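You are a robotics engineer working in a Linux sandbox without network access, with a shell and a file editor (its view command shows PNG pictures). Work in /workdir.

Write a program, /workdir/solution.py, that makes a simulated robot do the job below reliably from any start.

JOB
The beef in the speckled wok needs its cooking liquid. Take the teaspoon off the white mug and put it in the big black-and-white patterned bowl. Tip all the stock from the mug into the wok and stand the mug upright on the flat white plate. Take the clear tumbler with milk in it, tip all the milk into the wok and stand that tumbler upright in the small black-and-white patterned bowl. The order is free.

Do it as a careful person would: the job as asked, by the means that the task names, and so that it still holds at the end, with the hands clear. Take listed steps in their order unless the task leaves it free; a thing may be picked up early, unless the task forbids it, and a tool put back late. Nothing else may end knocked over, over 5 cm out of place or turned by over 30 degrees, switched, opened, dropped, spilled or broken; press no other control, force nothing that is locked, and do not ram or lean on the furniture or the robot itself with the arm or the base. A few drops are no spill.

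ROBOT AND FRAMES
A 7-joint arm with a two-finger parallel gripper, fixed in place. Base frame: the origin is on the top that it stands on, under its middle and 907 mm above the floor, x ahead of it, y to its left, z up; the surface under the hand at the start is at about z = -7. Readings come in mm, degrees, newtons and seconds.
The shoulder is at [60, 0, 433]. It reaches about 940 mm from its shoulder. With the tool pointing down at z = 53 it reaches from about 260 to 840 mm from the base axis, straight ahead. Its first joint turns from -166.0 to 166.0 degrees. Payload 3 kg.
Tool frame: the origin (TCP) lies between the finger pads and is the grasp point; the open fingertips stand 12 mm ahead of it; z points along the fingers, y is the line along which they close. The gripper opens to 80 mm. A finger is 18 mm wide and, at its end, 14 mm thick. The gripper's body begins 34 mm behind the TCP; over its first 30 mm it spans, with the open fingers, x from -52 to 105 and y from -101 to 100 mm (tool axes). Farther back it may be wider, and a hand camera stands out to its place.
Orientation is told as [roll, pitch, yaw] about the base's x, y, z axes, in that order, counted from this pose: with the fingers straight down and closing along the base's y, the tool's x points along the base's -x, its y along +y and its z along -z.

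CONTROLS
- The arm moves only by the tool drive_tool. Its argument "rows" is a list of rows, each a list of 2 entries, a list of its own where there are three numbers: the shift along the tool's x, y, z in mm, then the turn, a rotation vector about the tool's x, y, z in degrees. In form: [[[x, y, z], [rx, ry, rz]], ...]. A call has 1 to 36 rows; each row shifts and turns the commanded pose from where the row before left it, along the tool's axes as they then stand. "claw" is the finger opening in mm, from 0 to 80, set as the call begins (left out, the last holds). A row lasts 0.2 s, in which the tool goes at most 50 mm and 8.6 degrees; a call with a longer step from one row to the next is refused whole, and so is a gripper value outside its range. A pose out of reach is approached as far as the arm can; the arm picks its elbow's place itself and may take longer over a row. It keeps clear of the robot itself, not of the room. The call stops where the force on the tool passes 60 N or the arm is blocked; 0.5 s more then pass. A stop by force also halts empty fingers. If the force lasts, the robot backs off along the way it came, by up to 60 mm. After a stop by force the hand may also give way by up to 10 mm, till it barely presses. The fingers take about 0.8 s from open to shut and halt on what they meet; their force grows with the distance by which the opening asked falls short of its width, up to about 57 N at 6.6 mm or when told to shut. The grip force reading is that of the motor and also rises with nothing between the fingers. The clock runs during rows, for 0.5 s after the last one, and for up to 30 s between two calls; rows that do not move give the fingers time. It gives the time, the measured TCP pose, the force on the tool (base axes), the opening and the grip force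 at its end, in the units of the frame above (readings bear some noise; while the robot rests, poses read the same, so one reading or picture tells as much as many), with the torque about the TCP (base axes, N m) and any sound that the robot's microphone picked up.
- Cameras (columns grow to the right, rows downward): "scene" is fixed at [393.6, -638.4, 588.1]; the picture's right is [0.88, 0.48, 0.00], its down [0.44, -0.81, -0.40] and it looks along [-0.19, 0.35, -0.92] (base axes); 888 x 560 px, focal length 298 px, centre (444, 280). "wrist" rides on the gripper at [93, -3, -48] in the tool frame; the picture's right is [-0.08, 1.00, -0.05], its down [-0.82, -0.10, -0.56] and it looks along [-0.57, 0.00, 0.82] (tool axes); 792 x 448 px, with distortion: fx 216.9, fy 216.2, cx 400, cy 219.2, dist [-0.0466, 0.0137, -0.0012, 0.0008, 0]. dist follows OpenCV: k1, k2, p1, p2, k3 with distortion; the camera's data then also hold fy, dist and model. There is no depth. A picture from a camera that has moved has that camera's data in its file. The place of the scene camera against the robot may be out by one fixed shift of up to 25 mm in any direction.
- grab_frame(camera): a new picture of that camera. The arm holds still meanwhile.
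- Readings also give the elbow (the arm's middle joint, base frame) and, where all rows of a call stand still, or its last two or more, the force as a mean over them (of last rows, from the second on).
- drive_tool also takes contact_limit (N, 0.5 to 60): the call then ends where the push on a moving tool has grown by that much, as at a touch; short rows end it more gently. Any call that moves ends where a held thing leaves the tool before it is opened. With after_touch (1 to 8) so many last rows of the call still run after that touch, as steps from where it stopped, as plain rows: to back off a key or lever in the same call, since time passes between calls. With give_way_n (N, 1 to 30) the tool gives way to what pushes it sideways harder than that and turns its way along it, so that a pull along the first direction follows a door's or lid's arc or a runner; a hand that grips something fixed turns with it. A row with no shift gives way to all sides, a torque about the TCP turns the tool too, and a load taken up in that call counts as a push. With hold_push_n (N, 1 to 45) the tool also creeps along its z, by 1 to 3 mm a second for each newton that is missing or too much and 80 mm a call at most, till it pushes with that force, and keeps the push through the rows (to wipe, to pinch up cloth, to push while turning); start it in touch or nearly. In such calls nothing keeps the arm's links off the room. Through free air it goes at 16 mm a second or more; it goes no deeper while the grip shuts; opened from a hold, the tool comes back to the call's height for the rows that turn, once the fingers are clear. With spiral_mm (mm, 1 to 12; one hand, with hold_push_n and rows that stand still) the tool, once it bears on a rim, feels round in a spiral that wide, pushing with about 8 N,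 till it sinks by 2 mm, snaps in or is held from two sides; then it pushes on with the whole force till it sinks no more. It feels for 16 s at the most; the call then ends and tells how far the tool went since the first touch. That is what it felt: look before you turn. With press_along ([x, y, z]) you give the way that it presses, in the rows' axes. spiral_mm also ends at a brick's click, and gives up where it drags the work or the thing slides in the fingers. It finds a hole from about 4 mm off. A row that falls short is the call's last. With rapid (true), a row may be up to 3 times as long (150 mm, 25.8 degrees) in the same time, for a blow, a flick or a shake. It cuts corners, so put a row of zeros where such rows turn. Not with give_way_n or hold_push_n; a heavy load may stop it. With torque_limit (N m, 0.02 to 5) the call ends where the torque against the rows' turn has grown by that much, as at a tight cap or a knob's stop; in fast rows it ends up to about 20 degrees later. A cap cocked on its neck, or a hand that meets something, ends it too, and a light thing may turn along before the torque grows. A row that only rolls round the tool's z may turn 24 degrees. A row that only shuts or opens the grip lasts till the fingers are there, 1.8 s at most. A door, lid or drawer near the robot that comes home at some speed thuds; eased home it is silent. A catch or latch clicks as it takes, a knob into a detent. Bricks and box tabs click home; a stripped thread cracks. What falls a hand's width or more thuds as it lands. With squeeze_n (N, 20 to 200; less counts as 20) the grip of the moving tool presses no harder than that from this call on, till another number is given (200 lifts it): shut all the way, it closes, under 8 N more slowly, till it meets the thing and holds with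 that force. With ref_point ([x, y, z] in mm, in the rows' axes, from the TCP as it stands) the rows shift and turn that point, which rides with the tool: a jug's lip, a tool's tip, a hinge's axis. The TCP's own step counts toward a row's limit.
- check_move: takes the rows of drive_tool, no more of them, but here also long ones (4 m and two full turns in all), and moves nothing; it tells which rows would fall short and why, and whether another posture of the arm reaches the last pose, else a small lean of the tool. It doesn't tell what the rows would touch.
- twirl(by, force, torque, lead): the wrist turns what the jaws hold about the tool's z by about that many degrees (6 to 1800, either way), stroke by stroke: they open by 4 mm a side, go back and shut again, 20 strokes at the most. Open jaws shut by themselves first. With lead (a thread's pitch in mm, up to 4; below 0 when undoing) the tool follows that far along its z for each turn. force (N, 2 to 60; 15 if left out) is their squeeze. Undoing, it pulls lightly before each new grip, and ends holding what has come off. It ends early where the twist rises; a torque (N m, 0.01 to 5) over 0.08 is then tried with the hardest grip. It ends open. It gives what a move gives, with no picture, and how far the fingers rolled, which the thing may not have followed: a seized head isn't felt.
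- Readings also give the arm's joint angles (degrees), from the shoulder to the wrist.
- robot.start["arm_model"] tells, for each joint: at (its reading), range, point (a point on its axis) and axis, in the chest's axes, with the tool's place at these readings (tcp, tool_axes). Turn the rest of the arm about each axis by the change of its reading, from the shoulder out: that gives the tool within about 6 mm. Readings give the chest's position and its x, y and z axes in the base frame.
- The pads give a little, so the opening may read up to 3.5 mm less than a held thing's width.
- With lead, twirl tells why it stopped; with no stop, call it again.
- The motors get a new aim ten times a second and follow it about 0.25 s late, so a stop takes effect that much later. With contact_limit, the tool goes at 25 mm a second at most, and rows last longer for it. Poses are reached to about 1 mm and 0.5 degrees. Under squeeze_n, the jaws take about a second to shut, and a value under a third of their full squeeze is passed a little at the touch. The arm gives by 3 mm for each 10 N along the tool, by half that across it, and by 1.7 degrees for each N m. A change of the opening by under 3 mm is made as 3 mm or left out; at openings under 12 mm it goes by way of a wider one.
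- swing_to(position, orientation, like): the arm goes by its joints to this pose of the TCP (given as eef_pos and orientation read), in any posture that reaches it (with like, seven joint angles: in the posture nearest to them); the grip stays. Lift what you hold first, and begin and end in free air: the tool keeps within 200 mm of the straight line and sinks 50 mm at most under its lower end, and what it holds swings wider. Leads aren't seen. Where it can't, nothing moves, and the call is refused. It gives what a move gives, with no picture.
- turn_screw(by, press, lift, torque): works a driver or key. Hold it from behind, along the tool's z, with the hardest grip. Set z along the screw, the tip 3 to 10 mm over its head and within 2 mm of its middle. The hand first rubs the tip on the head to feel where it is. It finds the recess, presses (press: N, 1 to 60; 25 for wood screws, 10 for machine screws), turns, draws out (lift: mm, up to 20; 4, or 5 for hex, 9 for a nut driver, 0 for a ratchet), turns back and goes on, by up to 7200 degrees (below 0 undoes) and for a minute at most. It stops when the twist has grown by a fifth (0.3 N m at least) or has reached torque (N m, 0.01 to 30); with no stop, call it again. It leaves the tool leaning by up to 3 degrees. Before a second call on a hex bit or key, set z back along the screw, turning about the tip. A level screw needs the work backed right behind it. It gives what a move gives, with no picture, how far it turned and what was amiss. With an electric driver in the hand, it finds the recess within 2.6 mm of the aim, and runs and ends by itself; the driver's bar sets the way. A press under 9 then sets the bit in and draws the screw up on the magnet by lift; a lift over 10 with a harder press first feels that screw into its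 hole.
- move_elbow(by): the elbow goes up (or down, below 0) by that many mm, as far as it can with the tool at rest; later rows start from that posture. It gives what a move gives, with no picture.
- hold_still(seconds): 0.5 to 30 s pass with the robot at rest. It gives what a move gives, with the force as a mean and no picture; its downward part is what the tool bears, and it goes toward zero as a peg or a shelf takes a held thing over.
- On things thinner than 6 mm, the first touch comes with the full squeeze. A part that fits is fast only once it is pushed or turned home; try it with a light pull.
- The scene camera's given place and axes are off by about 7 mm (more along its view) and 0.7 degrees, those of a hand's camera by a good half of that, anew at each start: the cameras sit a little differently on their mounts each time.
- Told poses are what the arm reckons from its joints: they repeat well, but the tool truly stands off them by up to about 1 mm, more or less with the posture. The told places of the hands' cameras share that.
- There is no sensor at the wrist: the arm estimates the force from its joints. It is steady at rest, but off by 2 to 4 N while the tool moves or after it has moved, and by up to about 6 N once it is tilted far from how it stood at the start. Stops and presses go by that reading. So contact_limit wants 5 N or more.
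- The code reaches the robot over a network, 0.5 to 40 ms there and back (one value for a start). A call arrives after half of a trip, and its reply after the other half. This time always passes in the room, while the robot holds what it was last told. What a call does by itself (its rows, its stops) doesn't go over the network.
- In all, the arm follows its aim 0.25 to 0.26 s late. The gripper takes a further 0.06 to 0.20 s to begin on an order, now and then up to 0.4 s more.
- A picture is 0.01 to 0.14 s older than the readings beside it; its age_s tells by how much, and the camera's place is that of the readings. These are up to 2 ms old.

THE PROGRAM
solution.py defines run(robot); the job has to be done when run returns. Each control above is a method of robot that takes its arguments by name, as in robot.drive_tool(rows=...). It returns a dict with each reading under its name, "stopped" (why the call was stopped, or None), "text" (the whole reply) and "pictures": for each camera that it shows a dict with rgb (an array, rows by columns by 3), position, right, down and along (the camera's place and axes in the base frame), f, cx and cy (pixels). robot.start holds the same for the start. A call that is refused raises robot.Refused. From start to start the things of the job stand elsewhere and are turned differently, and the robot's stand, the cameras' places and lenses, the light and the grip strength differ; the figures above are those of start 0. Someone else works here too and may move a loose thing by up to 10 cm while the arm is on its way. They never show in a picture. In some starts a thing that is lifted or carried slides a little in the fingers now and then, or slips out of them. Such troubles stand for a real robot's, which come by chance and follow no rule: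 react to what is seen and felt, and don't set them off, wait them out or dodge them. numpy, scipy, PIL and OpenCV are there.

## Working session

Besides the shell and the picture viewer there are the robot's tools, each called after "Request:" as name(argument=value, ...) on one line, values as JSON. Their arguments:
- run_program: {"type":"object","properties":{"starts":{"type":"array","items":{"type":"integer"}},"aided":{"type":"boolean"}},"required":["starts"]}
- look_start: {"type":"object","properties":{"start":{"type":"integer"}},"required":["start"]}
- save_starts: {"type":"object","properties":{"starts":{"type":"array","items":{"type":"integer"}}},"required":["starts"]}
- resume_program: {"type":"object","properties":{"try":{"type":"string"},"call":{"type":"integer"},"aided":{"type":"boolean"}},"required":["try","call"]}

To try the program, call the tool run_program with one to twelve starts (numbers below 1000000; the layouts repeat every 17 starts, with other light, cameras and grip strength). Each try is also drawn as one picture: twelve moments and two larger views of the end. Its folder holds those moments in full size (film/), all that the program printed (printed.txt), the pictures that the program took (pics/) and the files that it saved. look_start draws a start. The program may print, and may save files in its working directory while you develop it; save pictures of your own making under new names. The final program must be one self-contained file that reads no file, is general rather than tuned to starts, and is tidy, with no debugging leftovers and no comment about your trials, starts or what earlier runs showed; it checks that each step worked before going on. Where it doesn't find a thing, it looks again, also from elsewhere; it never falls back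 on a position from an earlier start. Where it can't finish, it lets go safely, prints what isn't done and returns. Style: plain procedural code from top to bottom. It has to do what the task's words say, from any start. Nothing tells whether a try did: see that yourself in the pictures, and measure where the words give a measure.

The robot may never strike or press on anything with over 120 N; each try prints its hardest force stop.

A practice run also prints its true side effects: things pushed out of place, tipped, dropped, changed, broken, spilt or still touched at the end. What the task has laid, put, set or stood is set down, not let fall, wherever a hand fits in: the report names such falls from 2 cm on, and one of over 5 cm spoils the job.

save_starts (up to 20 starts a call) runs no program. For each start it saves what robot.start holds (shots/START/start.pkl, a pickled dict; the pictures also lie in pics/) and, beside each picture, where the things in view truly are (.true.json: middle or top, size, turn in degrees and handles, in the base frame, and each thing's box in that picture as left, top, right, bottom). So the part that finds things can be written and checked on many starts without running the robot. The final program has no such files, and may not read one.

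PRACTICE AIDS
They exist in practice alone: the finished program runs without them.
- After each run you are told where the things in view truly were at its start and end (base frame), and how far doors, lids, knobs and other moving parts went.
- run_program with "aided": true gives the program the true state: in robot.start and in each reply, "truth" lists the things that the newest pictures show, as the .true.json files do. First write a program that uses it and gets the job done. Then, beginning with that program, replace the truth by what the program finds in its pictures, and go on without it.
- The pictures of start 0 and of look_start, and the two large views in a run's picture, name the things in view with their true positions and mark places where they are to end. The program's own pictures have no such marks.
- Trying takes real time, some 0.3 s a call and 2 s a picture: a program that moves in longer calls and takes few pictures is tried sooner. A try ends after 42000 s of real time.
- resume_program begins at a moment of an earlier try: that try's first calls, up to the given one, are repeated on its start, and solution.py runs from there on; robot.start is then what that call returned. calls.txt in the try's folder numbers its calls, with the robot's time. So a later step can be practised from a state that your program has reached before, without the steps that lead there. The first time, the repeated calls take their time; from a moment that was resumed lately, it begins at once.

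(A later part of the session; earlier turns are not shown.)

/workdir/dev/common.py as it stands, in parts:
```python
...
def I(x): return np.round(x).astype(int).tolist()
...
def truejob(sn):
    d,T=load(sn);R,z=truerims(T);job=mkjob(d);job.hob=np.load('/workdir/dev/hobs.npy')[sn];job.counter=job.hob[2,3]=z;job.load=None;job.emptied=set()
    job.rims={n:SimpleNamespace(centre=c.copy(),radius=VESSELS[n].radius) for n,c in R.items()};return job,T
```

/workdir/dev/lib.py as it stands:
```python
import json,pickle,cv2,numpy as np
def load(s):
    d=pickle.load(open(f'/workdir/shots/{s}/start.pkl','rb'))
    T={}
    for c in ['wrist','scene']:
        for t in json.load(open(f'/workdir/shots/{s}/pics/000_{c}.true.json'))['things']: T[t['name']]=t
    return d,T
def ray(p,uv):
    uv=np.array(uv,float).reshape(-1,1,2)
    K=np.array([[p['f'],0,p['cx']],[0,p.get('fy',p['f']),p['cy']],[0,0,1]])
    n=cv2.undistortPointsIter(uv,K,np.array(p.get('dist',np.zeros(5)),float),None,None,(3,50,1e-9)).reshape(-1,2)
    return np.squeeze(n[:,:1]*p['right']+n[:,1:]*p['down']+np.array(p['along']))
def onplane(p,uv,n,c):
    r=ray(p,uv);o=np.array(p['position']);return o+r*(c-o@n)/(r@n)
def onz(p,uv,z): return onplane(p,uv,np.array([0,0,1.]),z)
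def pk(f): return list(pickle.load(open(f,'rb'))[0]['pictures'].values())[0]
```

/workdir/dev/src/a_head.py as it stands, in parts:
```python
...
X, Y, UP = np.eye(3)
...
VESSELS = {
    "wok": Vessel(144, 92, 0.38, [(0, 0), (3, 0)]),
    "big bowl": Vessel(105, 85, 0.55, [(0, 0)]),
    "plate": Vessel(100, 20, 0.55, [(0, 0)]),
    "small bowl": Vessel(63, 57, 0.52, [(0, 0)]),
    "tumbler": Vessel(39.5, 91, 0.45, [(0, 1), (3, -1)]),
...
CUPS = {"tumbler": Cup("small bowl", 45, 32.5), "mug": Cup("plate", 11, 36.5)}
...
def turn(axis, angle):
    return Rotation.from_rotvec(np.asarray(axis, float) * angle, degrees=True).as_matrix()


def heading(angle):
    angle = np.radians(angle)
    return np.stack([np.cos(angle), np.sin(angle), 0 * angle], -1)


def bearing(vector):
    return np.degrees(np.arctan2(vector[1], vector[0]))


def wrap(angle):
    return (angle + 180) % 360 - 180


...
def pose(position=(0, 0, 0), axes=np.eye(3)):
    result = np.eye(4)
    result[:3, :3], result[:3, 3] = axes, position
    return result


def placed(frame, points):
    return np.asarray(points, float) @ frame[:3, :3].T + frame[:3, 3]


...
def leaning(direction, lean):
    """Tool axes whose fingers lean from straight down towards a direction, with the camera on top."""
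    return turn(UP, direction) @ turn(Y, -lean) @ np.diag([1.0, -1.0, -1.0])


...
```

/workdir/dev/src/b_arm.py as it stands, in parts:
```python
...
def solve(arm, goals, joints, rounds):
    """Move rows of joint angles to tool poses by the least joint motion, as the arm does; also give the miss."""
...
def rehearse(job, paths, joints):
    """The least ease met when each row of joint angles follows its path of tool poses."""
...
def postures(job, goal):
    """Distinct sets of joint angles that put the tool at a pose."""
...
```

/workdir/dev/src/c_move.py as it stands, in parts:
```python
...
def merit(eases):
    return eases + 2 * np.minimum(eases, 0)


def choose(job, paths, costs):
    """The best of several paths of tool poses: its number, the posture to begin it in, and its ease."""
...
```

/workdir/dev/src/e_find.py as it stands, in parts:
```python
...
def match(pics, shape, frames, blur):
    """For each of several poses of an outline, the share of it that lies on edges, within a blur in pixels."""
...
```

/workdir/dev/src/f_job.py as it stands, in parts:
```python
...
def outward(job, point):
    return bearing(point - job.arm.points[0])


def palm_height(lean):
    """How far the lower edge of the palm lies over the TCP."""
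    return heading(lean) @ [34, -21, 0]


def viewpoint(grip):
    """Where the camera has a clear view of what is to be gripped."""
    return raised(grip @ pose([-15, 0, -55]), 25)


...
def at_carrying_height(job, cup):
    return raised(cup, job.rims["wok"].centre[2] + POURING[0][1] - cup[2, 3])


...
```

```bash
cd /workdir/dev; cat > t22.py <<'E'
from common import *
PO=[(0, 123, 0.6), (55, 93, 0.8), (75, 72, 0.9), (95, 58, 1), (112, 62, 1)]
def pp(job,name,direction,side,phi,mouth):
    lip=-side*phi;facing=direction+lip;sw=wrap(mouth-facing)
    spot = job.rims["wok"].centre - heading(mouth) * 25 + job.hob[:3, 1] * 15
    return np.array([pose(spot+UP*h,turn(UP,facing+sw*s)@turn(Y,t))@pose(-X*39.5,turn(UP,-lip)) for t,h,s in PO])
M=range(-180,180,30)
print(' '*22,*['%4d'%m for m in M])
for sn in map(int,sys.argv[2:]):
  job,T=truejob(sn);phi=float(sys.argv[1])
  for name in CUPS:
    job.worked_on={name};rim=job.rims[name]
    flare = np.degrees((VESSELS[name].radius - CUPS[name].foot) / VESSELS[name].height)
    for side in(1,-1):
      row=[]
      for m in M:
        paths=[]
        for by,lean in product((-40,-20,0,20),(25,)):
            direction = outward(job, rim.centre) + by
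            cup = pose(rim.centre, turn(UP, direction))
            grip = pose([0, side * (rim.radius - 4), 5 - palm_height(lean)], turn(X, -side * flare) @ leaning(0, lean))
            paths.append([viewpoint(cup @ grip), cup @ grip, at_carrying_height(job, cup) @ grip,*pp(job,name,direction,side,phi,bearing(job.hob[:3,0])+m)@grip])
        n,q,e=choose(job,paths,np.zeros(len(paths)));row.append('%4d'%max(e,-99))
      print('%2d %8s side %2d   '%(sn,name,side),*row,flush=True)
E
(python t22.py 60 0 3 > /tmp/a.txt &  python t22.py 60 10 6 > /tmp/b.txt; wait); cat /tmp/a.txt /tmp/b.txt
```

```text
                       -180 -150 -120  -90  -60  -30    0   30   60   90  120  150
 0  tumbler side  1     -23  -26  -44  -99  -99  -99  -99  -99  -38  -21  -99  -99
 0  tumbler side -1     -21  -29  -99  -99  -99  -99  -56  -46  -38  -99  -99  -31
 0      mug side  1     -24  -30  -43  -99  -99  -99  -99  -99  -10  -18  -27  -99
 0      mug side -1       4  -32  -99  -99  -99  -99  -54  -42  -32  -29  -99  -50
 3  tumbler side  1     -34  -44  -54  -71  -99  -99  -99  -35  -46  -35  -43  -99
 3  tumbler side -1     -38  -21  -74  -99  -99  -99  -70  -61  -54  -99  -99  -28
 3      mug side  1     -61  -48  -55  -70  -99  -99  -99  -48  -21  -32  -40  -99
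 3      mug side -1     -28  -28  -74  -99  -99  -99  -66  -56  -47  -39  -99  -36
                       -180 -150 -120  -90  -60  -30    0   30   60   90  120  150
10  tumbler side  1     -99  -45  -56  -94  -99  -99  -99  -50  -53  -35  -47  -99
10  tumbler side -1     -39  -44  -96  -99  -99  -99  -73  -64  -99  -99  -99  -43
10      mug side  1     -99  -48  -56  -91  -99  -99  -99  -99  -21  -31  -42  -99
10      mug side -1       0  -45  -96  -99  -99  -99  -69  -60  -50  -42  -99  -38
 6  tumbler side  1     -35  -44  -56  -75  -99  -99  -99  -33  -19  -35  -99  -99
 6  tumbler side -1       4  -22  -76  -99  -99  -99  -68  -60  -48  -99  -99  -30
 6      mug side  1     -38  -49  -54  -72  -99  -99  -99  -39  -24  -34  -43  -99
 6      mug side -1       5  -26  -99  -99  -99  -99  -66  -54  -46  -40  -99  -36
```

```bash
cd /workdir/dev; sed -e 's/^M=.*/M=eval(os.environ["M"])/' -e 's/n,q,e=choose(job,paths,np.zeros(len(paths)));/n,q,e=choose(job,paths,np.zeros(len(paths)));print(name,side,m,n);explain(job,paths[n],q);/' t22.py > t23.py; M="[-170]" python t23.py 60 3; python - <<'E'
from common import *
job,T=truejob(3);print(job.arm.low,job.arm.high, bearing(job.hob[:3,0]), placed(np.linalg.inv(job.hob),[[0,0,0],job.arm.points[0],job.rims['wok'].centre]))
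E
```

```text
                       -170
tumbler 1 -170 0
  begin [45, 73, -59, 104, 64, 34, -162] clear 77 L0 at hob [-193, 479, 473]; j2 end 26
  ->1 [35, 81, -54, 93, 66, 31, -162] ease 22 clear 59 H[0, -20, 0] at hob [401, 207, 74]; j2 end 18 miss 0.0 whirl 5
  ->2 [42, 70, -64, 101, 60, 38, -164] ease 25 clear 67 L0 at hob [-182, 470, 463]; j2 end 21 miss 0.0 whirl 2
  ->3 [26, 73, -68, 104, 61, 44, -153] ease 25 clear 64 H[12, -94, -43] at hob [355, 7, 235]; j2 end 25 miss 0.0 whirl 3
  ->4 [8, 45, -53, 114, 110, 44, -189] ease -19 clear -19 L3 at hob [-38, 329, 660]; j7 end 20 miss 0.1 whirl 10
  ->5 [0, 42, -48, 119, 130, 58, -201] ease -35 clear -35 L3 at hob [-56, 295, 665]; j7 end 7 miss 0.1 whirl 10
  ->6 [-10, 43, -42, 124, 144, 77, -208] ease -40 clear -34 L3 at hob [-62, 278, 662]; j7 end 3 miss 0.1 whirl 10
  ->7 [-19, 47, -36, 126, 150, 98, -208] ease -28 clear -16 L3 at hob [-68, 243, 645]; j7 end 0 miss 0.0 whirl 10
 3  tumbler side  1     -40
tumbler -1 -170 0
  begin [39, 60, -51, 116, 83, 20, -188] clear 83 H[-12, 94, -43] at hob [203, 167, 170]; j7 end 21
  ->1 [30, 70, -45, 104, 88, 19, -190] ease 23 clear 23 H[12, 94, -43] at hob [235, 118, 112]; j7 end 19 miss 0.0 whirl 6
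  ->2 [39, 58, -58, 114, 75, 26, -183] ease 25 clear 104 L0 at hob [-196, 463, 500]; j7 end 25 miss 0.0 whirl 3
  ->3 [32, 78, -76, 107, 55, 71, -81] ease 25 clear 67 L0 at hob [-176, 461, 463]; j2 end 21 miss 0.0 whirl 14
  ->4 [-4, 60, -61, 90, 75, 103, -73] ease 20 clear 20 L3 at hob [-16, 279, 608]; j2 end 39 miss 0.0 whirl 6
  ->5 [-12, 56, -53, 98, 92, 104, -75] ease 15 clear 15 L3 at hob [-40, 243, 613]; j2 end 42 miss 0.0 whirl 5
  ->6 [-19, 53, -45, 109, 110, 106, -83] ease 11 clear 11 L3 at hob [-54, 227, 617]; j2 end 45 miss 0.0 whirl 6
  ->7 [-28, 57, -39, 107, 115, 120, -92] ease 24 clear 24 L3 at hob [-69, 198, 604]; j2 end 44 miss 0.0 whirl 7
 3  tumbler side -1      11
mug 1 -170 0
  begin [17, 82, -60, 72, 58, 43, -152] clear 27 H[100, 0, -60] at hob [463, 12, 243]; j2 end 17
  ->1 [6, 92, -59, 54, 56, 43, -147] ease -8 clear -7 H[100, 0, -60] at hob [476, -22, 175]; j2 end 6 miss 0.2 whirl 10
  ->2 [12, 80, -63, 66, 55, 48, -152] ease -7 clear -7 H[100, 0, -60] at hob [476, -23, 265]; j2 end 16 miss 0.0 whirl 4
  ->3 [25, 72, -67, 103, 60, 43, -149] ease -12 clear -12 H[100, 0, -60] at hob [432, -33, 295]; j2 end 21 miss 0.1 whirl 10
  ->4 [6, 44, -50, 114, 114, 42, -191] ease -25 clear -25 L3 at hob [-43, 321, 662]; j7 end 18 miss 0.1 whirl 11
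  ->5 [-2, 41, -46, 119, 133, 57, -203] ease -40 clear -38 L3 at hob [-61, 289, 666]; j7 end 5 miss 0.1 whirl 10
  ->6 [-11, 43, -40, 125, 146, 79, -208] ease -43 clear -34 L3 at hob [-66, 273, 663]; j7 end 2 miss 0.1 whirl 11
  ->7 [-20, 47, -35, 126, 152, 99, -208] ease -27 clear -14 L3 at hob [-69, 238, 643]; j7 end 0 miss 0.0 whirl 10
 3      mug side  1     -43
mug -1 -170 0
  begin [-7, 53, -23, 95, 2, 16, -131] clear 3 H[100, 0, -60] at hob [389, -17, 243]; j2 end 45
  ->1 [-13, 66, -21, 81, 3, 17, -132] ease -28 clear -28 H[100, 0, -60] at hob [404, -51, 175]; j2 end 32 miss 0.0 whirl 7
  ->2 [-10, 51, -23, 89, 2, 23, -135] ease -28 clear -28 H[100, 0, -60] at hob [404, -51, 265]; j2 end 44 miss 0.0 whirl 4
  ->3 [13, 48, -50, 107, 18, 58, -58] ease 4 clear 4 L3 at hob [-20, 352, 646]; j2 end 51 miss 0.0 whirl 10
  ->4 [-23, 45, -31, 91, 56, 88, -67] ease -23 clear -23 L3 at hob [-43, 298, 653]; j2 end 55 miss 0.0 whirl 6
  ->5 [-33, 44, -26, 98, 76, 89, -74] ease -5 clear -5 L3 at hob [-93, 203, 634]; j2 end 54 miss 0.0 whirl 6
  ->6 [-41, 44, -20, 107, 95, 92, -88] ease -2 clear -2 L3 at hob [-120, 177, 630]; j2 end 55 miss 0.0 whirl 6
  ->7 [-49, 50, -16, 105, 99, 107, -97] ease 16 clear 16 L13 at hob [2, -144, 315]; j2 end 48 miss 0.0 whirl 7
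 3      mug side -1     -28
[-164.  -99. -164.   27. -164.  -33. -209.] [164.  99. 164. 174. 164. 179. 119.] 0.0 [[-335.  399.    4.]
 [-275.  399.  437.]
 [ 164.  -41.   92.]]
```

```bash
cd /workdir/dev; python - <<'E'
from common import *
H=np.load('hobs.npy');print(len(H))
o=[]
for sn in range(len(H)):
    job,T=truejob(sn);o.append((int(wrap(T['mug']['yaw']-outward(job,job.rims['mug'].centre)-180)),int(outward(job,job.rims['mug'].centre)-bearing(job.hob[:3,0]))))
print(sorted(x[0] for x in o));print(sorted(x[1] for x in o))
E
cat > t22.py <<'E'
from common import *
def pp(job,name,direction,side,phi,mouth,s0):
    PO=[(0, 123, s0), (55, 93, (1+s0)/2), (75, 72, (3+s0)/4), (95, 58, 1), (112, 62, 1)]
    lip=-side*phi;facing=direction+lip;sw=mouth-facing
    spot = job.rims["wok"].centre - heading(mouth) * 25 + job.hob[:3, 1] * 15
    return np.array([pose(spot+UP*h,turn(UP,facing+sw*s)@turn(Y,t))@pose(-X*39.5,turn(UP,-lip)) for t,h,s in PO])
M=list(product((-215,-200,-185,-170,-155),(0.45,0.6,0.75)))
if __name__=='__main__':
 print(' '*11,*['%4d'%m[0] for m in M])
 for sn in map(int,sys.argv[2:]):
  job,T=truejob(sn);phi=float(sys.argv[1])
  for name in CUPS:
    job.worked_on={name};rim=job.rims[name]
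    flare = np.degrees((VESSELS[name].radius - CUPS[name].foot) / VESSELS[name].height)
    for side in(-1,):
      row=[]
      for m,s0 in M:
        paths=[]
        for by,lean in product((-40,-20,0,20,35),(25,)):
            direction = outward(job, rim.centre) + by
            if name == "mug" and abs(wrap(direction + 90 * side - T['mug']['yaw'])) < 50: continue
            cup = pose(rim.centre, turn(UP, direction))
            grip = pose([0, side * (rim.radius - 4), 5 - palm_height(lean)], turn(X, -side * flare) @ leaning(0, lean))
            paths.append([viewpoint(cup @ grip), cup @ grip, at_carrying_height(job, cup) @ grip,*pp(job,name,direction,side,phi,bearing(job.hob[:3,0])+m,s0)@grip])
        n,q,e=choose(job,paths,np.zeros(len(paths)));row.append('%4d'%max(e,-99))
      print('%2d %8s'%(sn,name),*row,flush=True)
E
(python t22.py 60 0 3 5 > /tmp/a.txt &  python t22.py 60 10 6 8 > /tmp/b.txt; wait); cat /tmp/a.txt /tmp/b.txt
```

```text
80
[9, 9, 9, 9, 9, 12, 12, 12, 12, 15, 15, 15, 15, 15, 17, 17, 17, 17, 17, 21, 21, 21, 21, 21, 22, 22, 22, 22, 22, 24, 24, 24, 24, 24, 24, 24, 24, 24, 25, 25, 25, 25, 25, 28, 28, 28, 28, 31, 31, 31, 31, 31, 35, 35, 35, 35, 35, 36, 36, 36, 36, 36, 36, 36, 36, 36, 36, 39, 39, 39, 39, 39, 48, 48, 48, 48, 49, 49, 49, 49]
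[-35, -32, -32, -32, -32, -31, -31, -31, -31, -31, -31, -31, -31, -31, -31, -31, -30, -30, -30, -30, -30, -30, -30, -30, -30, -30, -30, -30, -30, -30, -30, -30, -30, -29, -29, -29, -29, -29, -29, -29, -29, -29, -29, -29, -29, -29, -29, -29, -29, -28, -28, -28, -28, -28, -28, -28, -28, -28, -28, -28, -27, -27, -27, -27, -26, -26, -25, -25, -25, -25, -25, -25, -25, -25, -25, -25, -25, -25, -25, -24]
            -215 -215 -215 -200 -200 -200 -185 -185 -185 -170 -170 -170 -155 -155 -155
 0  tumbler  -12   -6   -7   -5   -2    1    8   11   12   -4    7   20  -18  -15  -15
 0      mug  -11   -5   -6   -2    1    0    1    1    0  -12    0    2  -25  -18  -18
 3  tumbler  -24  -24  -24  -19  -14  -10   -7   -4   -2    5   11    9  -10   -9   -9
 3      mug  -36  -27  -37  -27  -27  -26  -26  -26  -20  -26  -26  -21  -26  -26  -26
 5  tumbler  -13   -5   -4   -8   -4    0    6    9   10    8   20   23   -5   -3   -3
 5      mug  -30  -22  -99  -33  -27  -36  -36  -27  -20  -36  -30  -20  -36  -30  -27
            -215 -215 -215 -200 -200 -200 -185 -185 -185 -170 -170 -170 -155 -155 -155
10  tumbler  -34  -39  -39  -22  -17  -13  -12   -8   -6  -18   -6    5  -33  -32  -32
10      mug  -32  -28  -34  -25  -23  -20  -19  -19  -19  -26  -17  -13  -39  -38  -31
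 6  tumbler  -22  -15  -11  -16  -12   -8   -2    0    1    2   14   13  -12  -11  -10
 6      mug  -34  -23  -27  -24  -24  -22  -10   -9  -13  -12   -8   -8  -20  -16  -16
 8  tumbler  -41  -35  -22  -34  -30  -25  -21  -19  -18   -3   -5   -9  -17  -17  -17
 8      mug  -53  -53  -54  -42  -44  -47  -36  -33  -37  -36  -34  -32  -41  -35  -33
```

```bash
cd /workdir/dev; sed -e 's/^M=.*/M=eval(os.environ["M"])/' -e 's/for name in CUPS/for name in ["mug"]/' -e 's/n,q,e=choose(job,paths,np.zeros(len(paths)));/n,q,e=choose(job,paths,np.zeros(len(paths)));print(name,side,m,n,len(paths));explain(job,paths[n],q);/' t22.py > t23.py; M="[(-172,.75)]" python t23.py 60 3 8 5
```

```text
            -172
mug -1 -172 1 3
  begin [-52, 57, 22, 87, -10, 17, -205] clear -4 H[100, 0, -60] at hob [438, -20, 243]; j7 end 4
  ->1 [-46, 72, 20, 69, -10, 20, -205] ease -15 clear -8 H[100, 0, -60] at hob [475, -24, 175]; j7 end 3 miss 0.1 whirl 10
  ->2 [-49, 56, 22, 79, -9, 25, -203] ease -13 clear -8 H[100, 0, -60] at hob [475, -24, 205]; j7 end 4 miss 0.0 whirl 4
  ->3 [8, 49, -46, 100, 19, 64, -48] ease -19 clear -19 H[100, 0, -60] at hob [411, -46, 295]; j6 end 47 miss 0.1 whirl 14
  ->4 [-25, 43, -29, 93, 58, 84, -63] ease -20 clear -20 L3 at hob [-57, 264, 649]; j2 end 55 miss 0.0 whirl 6
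  ->5 [-34, 43, -23, 100, 77, 85, -73] ease -11 clear -11 L3 at hob [-100, 201, 639]; j2 end 56 miss 0.0 whirl 6
  ->6 [-43, 43, -18, 108, 96, 90, -88] ease -6 clear -6 L3 at hob [-126, 177, 635]; j2 end 56 miss 0.0 whirl 6
  ->7 [-50, 49, -14, 106, 99, 105, -98] ease 15 clear 15 L3 at hob [-149, 146, 612]; j2 end 53 miss 0.0 whirl 7
 3      mug  -20
mug -1 -172 0 3
  begin [-27, 47, 2, 105, 19, 4, -200] clear 9 H[100, 0, -60] at hob [417, -5, 243]; j7 end 9
  ->1 [-27, 61, 1, 89, 18, 5, -199] ease -6 clear -6 H[100, 0, -60] at hob [450, -22, 175]; j7 end 10 miss 0.0 whirl 8
  ->2 [-24, 45, -3, 98, 17, 13, -197] ease -6 clear -6 H[100, 0, -60] at hob [450, -22, 265]; j7 end 11 miss 0.0 whirl 4
  ->3 [26, 59, -64, 109, 38, 67, -59] ease -11 clear -11 H[100, 0, -60] at hob [399, -35, 295]; j7 end 38 miss 0.1 whirl 13
  ->4 [-8, 45, -49, 103, 67, 90, -72] ease -32 clear -32 L3 at hob [-24, 274, 661]; j2 end 53 miss 0.0 whirl 5
  ->5 [-19, 45, -42, 108, 83, 95, -80] ease -29 clear -29 L3 at hob [-48, 235, 657]; j2 end 54 miss 0.0 whirl 8
  ->6 [-28, 46, -36, 114, 99, 103, -92] ease -20 clear -20 L3 at hob [-72, 202, 648]; j2 end 54 miss 0.0 whirl 7
  ->7 [-38, 52, -30, 111, 102, 118, -101] ease 3 clear 3 L3 at hob [-90, 167, 624]; j2 end 50 miss 0.0 whirl 7
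 8      mug  -33
mug -1 -172 1 3
  begin [-109, 75, 48, 72, -53, 33, -184] clear -14 H[100, 0, -60] at hob [446, -29, 243]; j2 end 23
  ->1 [-98, 91, 48, 46, -50, 36, -193] ease -20 clear -20 H[100, 0, -60] at hob [482, -36, 175]; j2 end 8 miss 0.0 whirl 15
  ->2 [-105, 75, 51, 62, -50, 40, -187] ease -20 clear -20 H[100, 0, -60] at hob [482, -36, 265]; j2 end 20 miss 0.0 whirl 5
  ->3 [-91, 39, 16, 97, -30, 67, -22] ease -20 clear -20 H[100, 0, -60] at hob [409, -54, 295]; j2 end 40 miss 0.1 whirl 18
  ->4 [-119, 49, 34, 89, 15, 70, -44] ease -18 clear -18 L6 at hob [-24, 185, 647]; j2 end 59 miss 0.0 whirl 8
  ->5 [-131, 53, 41, 96, 31, 63, -56] ease 7 clear 7 L5 at hob [-140, 212, 621]; j1 end 40 miss 0.0 whirl 5
  ->6 [-144, 61, 49, 103, 47, 56, -74] ease 22 clear 22 L5 at hob [-195, 181, 605]; j1 end 28 miss 0.0 whirl 6
  ->7 [-150, 71, 51, 100, 48, 67, -83] ease 14 clear 21 H[100, 0, -60] at hob [67, 43, 161]; j1 end 14 miss 0.0 whirl 5
 5      mug  -20
```

```bash
cd /workdir/dev; cat > t24.py <<'E'
from common import *
def pp(job,side,phi,mouth,d0):
    PO=[(0, 123, d0), (55, 93, d0/2), (75, 72, d0/4), (95, 58, 0), (112, 62, 0)]
    lip=-side*phi
    spot = job.rims["wok"].centre - heading(mouth) * 25 + job.hob[:3, 1] * 15
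    return np.array([pose(spot+UP*h,turn(UP,mouth+s)@turn(Y,t))@pose(-X*39.5,turn(UP,-lip)) for t,h,s in PO])
M=[-200,-185,-170,-155,-140,-125,30,45,60,75,90,105]
print(' '*16,*['%4d'%m for m in M])
for sn in map(int,sys.argv[2:]):
  job,T=truejob(sn);phi=float(sys.argv[1])
  for side in(1,-1):
   for d0 in(-40,0,40):
      row=[]
      for m in M:
        grip = pose([0, side * 35.5, 5 - palm_height(25)], turn(X, -side * 2) @ leaning(0, 25))
        n,q,e=choose(job,[pp(job,side,phi,bearing(job.hob[:3,0])+m,d0)@grip],[0]);row.append('%4d'%max(e,-99))
      print('%2d side %2d d%4d'%(sn,side,d0),*row,flush=True)
E
(python t24.py 60 3 8 > /tmp/a.txt &  python t24.py 45 3 8 > /tmp/b.txt; wait); cat /tmp/a.txt /tmp/b.txt
```

```text
                 -200 -185 -170 -155 -140 -125   30   45   60   75   90  105
 3 side  1 d -40  -99  -99   -9  -14  -37  -49  -41  -29  -99  -11  -15  -27
 3 side  1 d   0  -99  -99  -30  -43  -53  -99  -99   -8   -4   -9  -20  -31
 3 side  1 d  40  -99  -99  -99  -55  -99  -99   -9   -5  -10  -19  -29  -35
 3 side -1 d -40  -37  -32  -29  -13  -45  -69  -99  -99  -99  -46  -42  -99
 3 side -1 d   0   -3   16   23  -11  -45  -69  -61  -57  -53  -99  -99  -99
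 3 side -1 d  40    6   12   23  -13  -45  -69  -99  -99  -99  -99  -99  -99
 8 side  1 d -40  -99  -99   -8  -38  -89  -99  -62  -49  -99  -99  -41  -52
 8 side  1 d   0  -99  -99  -57  -99  -99  -99  -99  -24  -27  -35  -47  -57
 8 side  1 d  40  -99  -99  -99  -99  -99  -99  -15  -19  -30  -43  -54  -58
 8 side -1 d -40  -58  -54  -30  -20  -47  -67  -89  -99  -99  -70  -67  -99
 8 side -1 d   0  -15   16   16  -20  -46  -67  -82  -78  -99  -99  -99  -99
 8 side -1 d  40    0    0    7  -21  -47  -67  -99  -99  -99  -99  -99  -99
                 -200 -185 -170 -155 -140 -125   30   45   60   75   90  105
 3 side  1 d -40  -99  -31    3   -9  -23  -30  -41  -37  -35  -99  -26  -37
 3 side  1 d   0  -99  -39  -20  -29  -34  -40  -99  -13  -14  -20  -31  -65
 3 side  1 d  40  -99  -28  -32  -35  -38  -99  -10  -10  -15  -34  -36  -40
 3 side -1 d -40  -40  -39   -2   11  -29  -59  -99  -99  -49  -43  -99  -99
 3 side -1 d   0   -4    0   10    9  -29  -59  -54  -49  -99  -99  -99  -99
 3 side -1 d  40    0    0   10    7  -29  -59  -99  -99  -99  -99  -99  -99
 8 side  1 d -40  -99  -21    3  -26  -42  -51  -63  -58  -50  -99  -56  -63
 8 side  1 d   0  -99  -29  -40  -49  -56  -62  -99  -99  -39  -47  -60  -99
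 8 side  1 d  40  -99  -49  -56  -59  -99  -99  -26  -28  -43  -55  -60  -99
 8 side -1 d -40  -61  -28    3    3  -31  -57  -99  -99  -70  -66  -99  -99
 8 side -1 d   0   -3    0  -11    0  -31  -57  -75  -99  -99  -99  -99  -99
 8 side -1 d  40   -5    0   -7   -4  -30  -57  -99  -99  -99  -99  -99  -99
```

```bash
cd /workdir/dev; cat > t25.py <<'E'
from common import *
from scipy.optimize import minimize
side=int(sys.argv[1]);phi=float(sys.argv[2])
def pp(job,x):
    mouth=bearing(job.hob[:3,0])+x[0]
    PO=[(0, 123, x[1]), (55, 93, x[2]), (75, 72, x[3]), (95, 58, x[4]), (110, 60, 0)]
    spot = job.rims["wok"].centre - heading(mouth) * 25 + job.hob[:3, 1] * 15
    return np.array([pose(spot+UP*h,turn(UP,mouth+s)@turn(Y,t))@pose(-X*39.5,turn(UP,side*phi)) for t,h,s in PO])
C=[]
for sn in range(17):
  for name in CUPS:
    job,T=truejob(sn);job.worked_on={name};rim=job.rims[name]
    flare = np.degrees((VESSELS[name].radius - CUPS[name].foot) / VESSELS[name].height)
    grip = pose([0, side * (rim.radius - 4), 5 - palm_height(25)], turn(X, -side * flare) @ leaning(0, 25))
    P=[];Q=[];E=[]
    for by in(-40,-20,0,20):
        direction = outward(job, rim.centre) + by
        if name == "mug" and abs(wrap(direction + 90 * side - T['mug']['yaw'])) < 50: continue
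        cup = pose(rim.centre, turn(UP, direction));p=np.array([viewpoint(cup @ grip), cup @ grip, at_carrying_height(job, cup) @ grip])
        q=postures(job,p[0])
        if not len(q): continue
        e=rehearse(job,np.tile(p,(len(q),1,1,1)),q)
        for g in p[1:]: q=solve(job.arm,g,q,20)[0]
        P+=[p[-1]]*len(q);Q+=list(q);E+=list(e)
    E=np.array(E);k=E>=min(E.max()-15,-5);C.append((job,grip,np.array(P)[k],np.array(Q)[k],E[k]))
print('grasp',I([c[4].max() for c in C]))
def ev(x,C): return np.array([np.minimum(E,rehearse(job,np.array([[p,*pp(job,x)@grip] for p in P]),Q)).max() for job,grip,P,Q,E in C])
x=np.array([-170,-45,-25,-12,-4.] if side>0 else [-174,35,15,8,0.]);rng=np.random.default_rng(0)
e=ev(x,C);print(I(e),flush=True)
gap=np.minimum([c[4].max() for c in C],10)-e;S=[C[i] for i in np.argsort(-gap)[:8]]
f=lambda x:merit(np.minimum(ev(x,S),10)).mean()
b=f(x);t0=time.time()
while time.time()-t0<330:
    y=x+rng.normal(size=5)*[2,8,5,4,3]*(rng.random(5)<.6);v=f(y)
    if v>b: b,x=v,y
print(I(x),b,I(ev(x,C)))
E
(python t25.py 1 55 > /tmp/a.txt &  python t25.py 1 45 > /tmp/b.txt; wait); cat /tmp/a.txt /tmp/b.txt
```

```text
grasp [25, 21, 25, 25, 25, 24, 25, 7, 25, 9, 25, -2, 18, 25, 25, 16, 25, 14, 25, 15, 25, 21, 25, 25, 25, 20, 25, 20, 25, 25, 25, 23, 25, 15]
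[10, -2, -3, -10, 5, -15, 0, -19, 4, -22, 12, -16, 6, 1, 0, -23, 4, -8, -2, -21, -8, -13, 11, 0, 4, -20, 15, 4, 6, -14, 5, -16, 15, -18]
[-161, 32, -57, -23, -5] 1.7140680233089824 [21, 6, 10, 0, 17, 10, 12, 4, 15, 3, 20, -3, 17, 15, 16, -3, 17, 12, 17, 11, 1, -10, 18, 16, 16, 7, 21, 10, 19, 7, 17, 1, 18, -5]
grasp [25, 21, 25, 25, 25, 24, 25, 7, 25, 9, 25, -2, 18, 25, 25, 16, 25, 14, 25, 15, 25, 21, 25, 25, 25, 20, 25, 20, 25, 25, 25, 23, 25, 15]
[14, -5, 5, -6, 12, -15, 8, -18, 11, -21, 13, -17, 10, 1, -317, -21, 1, -7, -1, -18, 1, -13, 9, 1, 7, -22, 10, 6, 7, -15, 9, -16, 14, -16]
[-160, 48, -81, -29, 0] 7.671879248260616 [21, 7, 13, -1, 17, 11, 15, 6, 18, 3, 20, -2, 17, 16, 17, 3, 15, 6, 18, 11, 7, -7, 20, 16, 17, 11, 21, 12, 21, 13, 20, 9, 15, 7]
```

```bash
cd /workdir/dev; cat > t26.py <<'E'
import re,glob,numpy as np
for f in sorted(glob.glob('../runs/*/trace.txt')):
    last={};t=0;held=0
    for l in open(f):
        m=re.match(r'(\d+\.\d) .* op ([\d.]+)/([\d.]+)',l)
        if m: t=float(m[1]);was=held;held=float(m[3])>8
        m=re.match(r'\s*TRUE (.*?) \[(.*)\]',l)
        if m:
            v=np.array(m[2].split(),float)
            if m[1] in last and np.linalg.norm((v-last[m[1]])[:2])>20 and (not held or m[1] not in('mug','tumbler','teaspoon')): print(f[8:-10],t,m[1],(v-last[m[1]]).astype(int))
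            last[m[1]]=v
E
python t26.py | head -30
```

```text
018_start22 49.6 side plate [64 19  0  0  0]
018_start26 64.6 speckled wok [ 52 -23  20  -1  33]
018_start26 69.7 speckled wok [ 15 -14 -20   2 -33]
018_start26 115.2 speckled wok [ 16 -20   0  -4  15]
018_start26 151.5 speckled wok [ 32 -18  26  -1  30]
018_start26 153.7 speckled wok [-46 107 -17 -52   8]
018_start26 158.9 speckled wok [   1 -102  -14   56  -42]
018_start26 204.0 speckled wok [ 31 -23  21  -5  29]
018_start26 206.0 speckled wok [-25  90  -1 -38   1]
018_start26 210.1 speckled wok [  1 -60 -23  38 -35]
```

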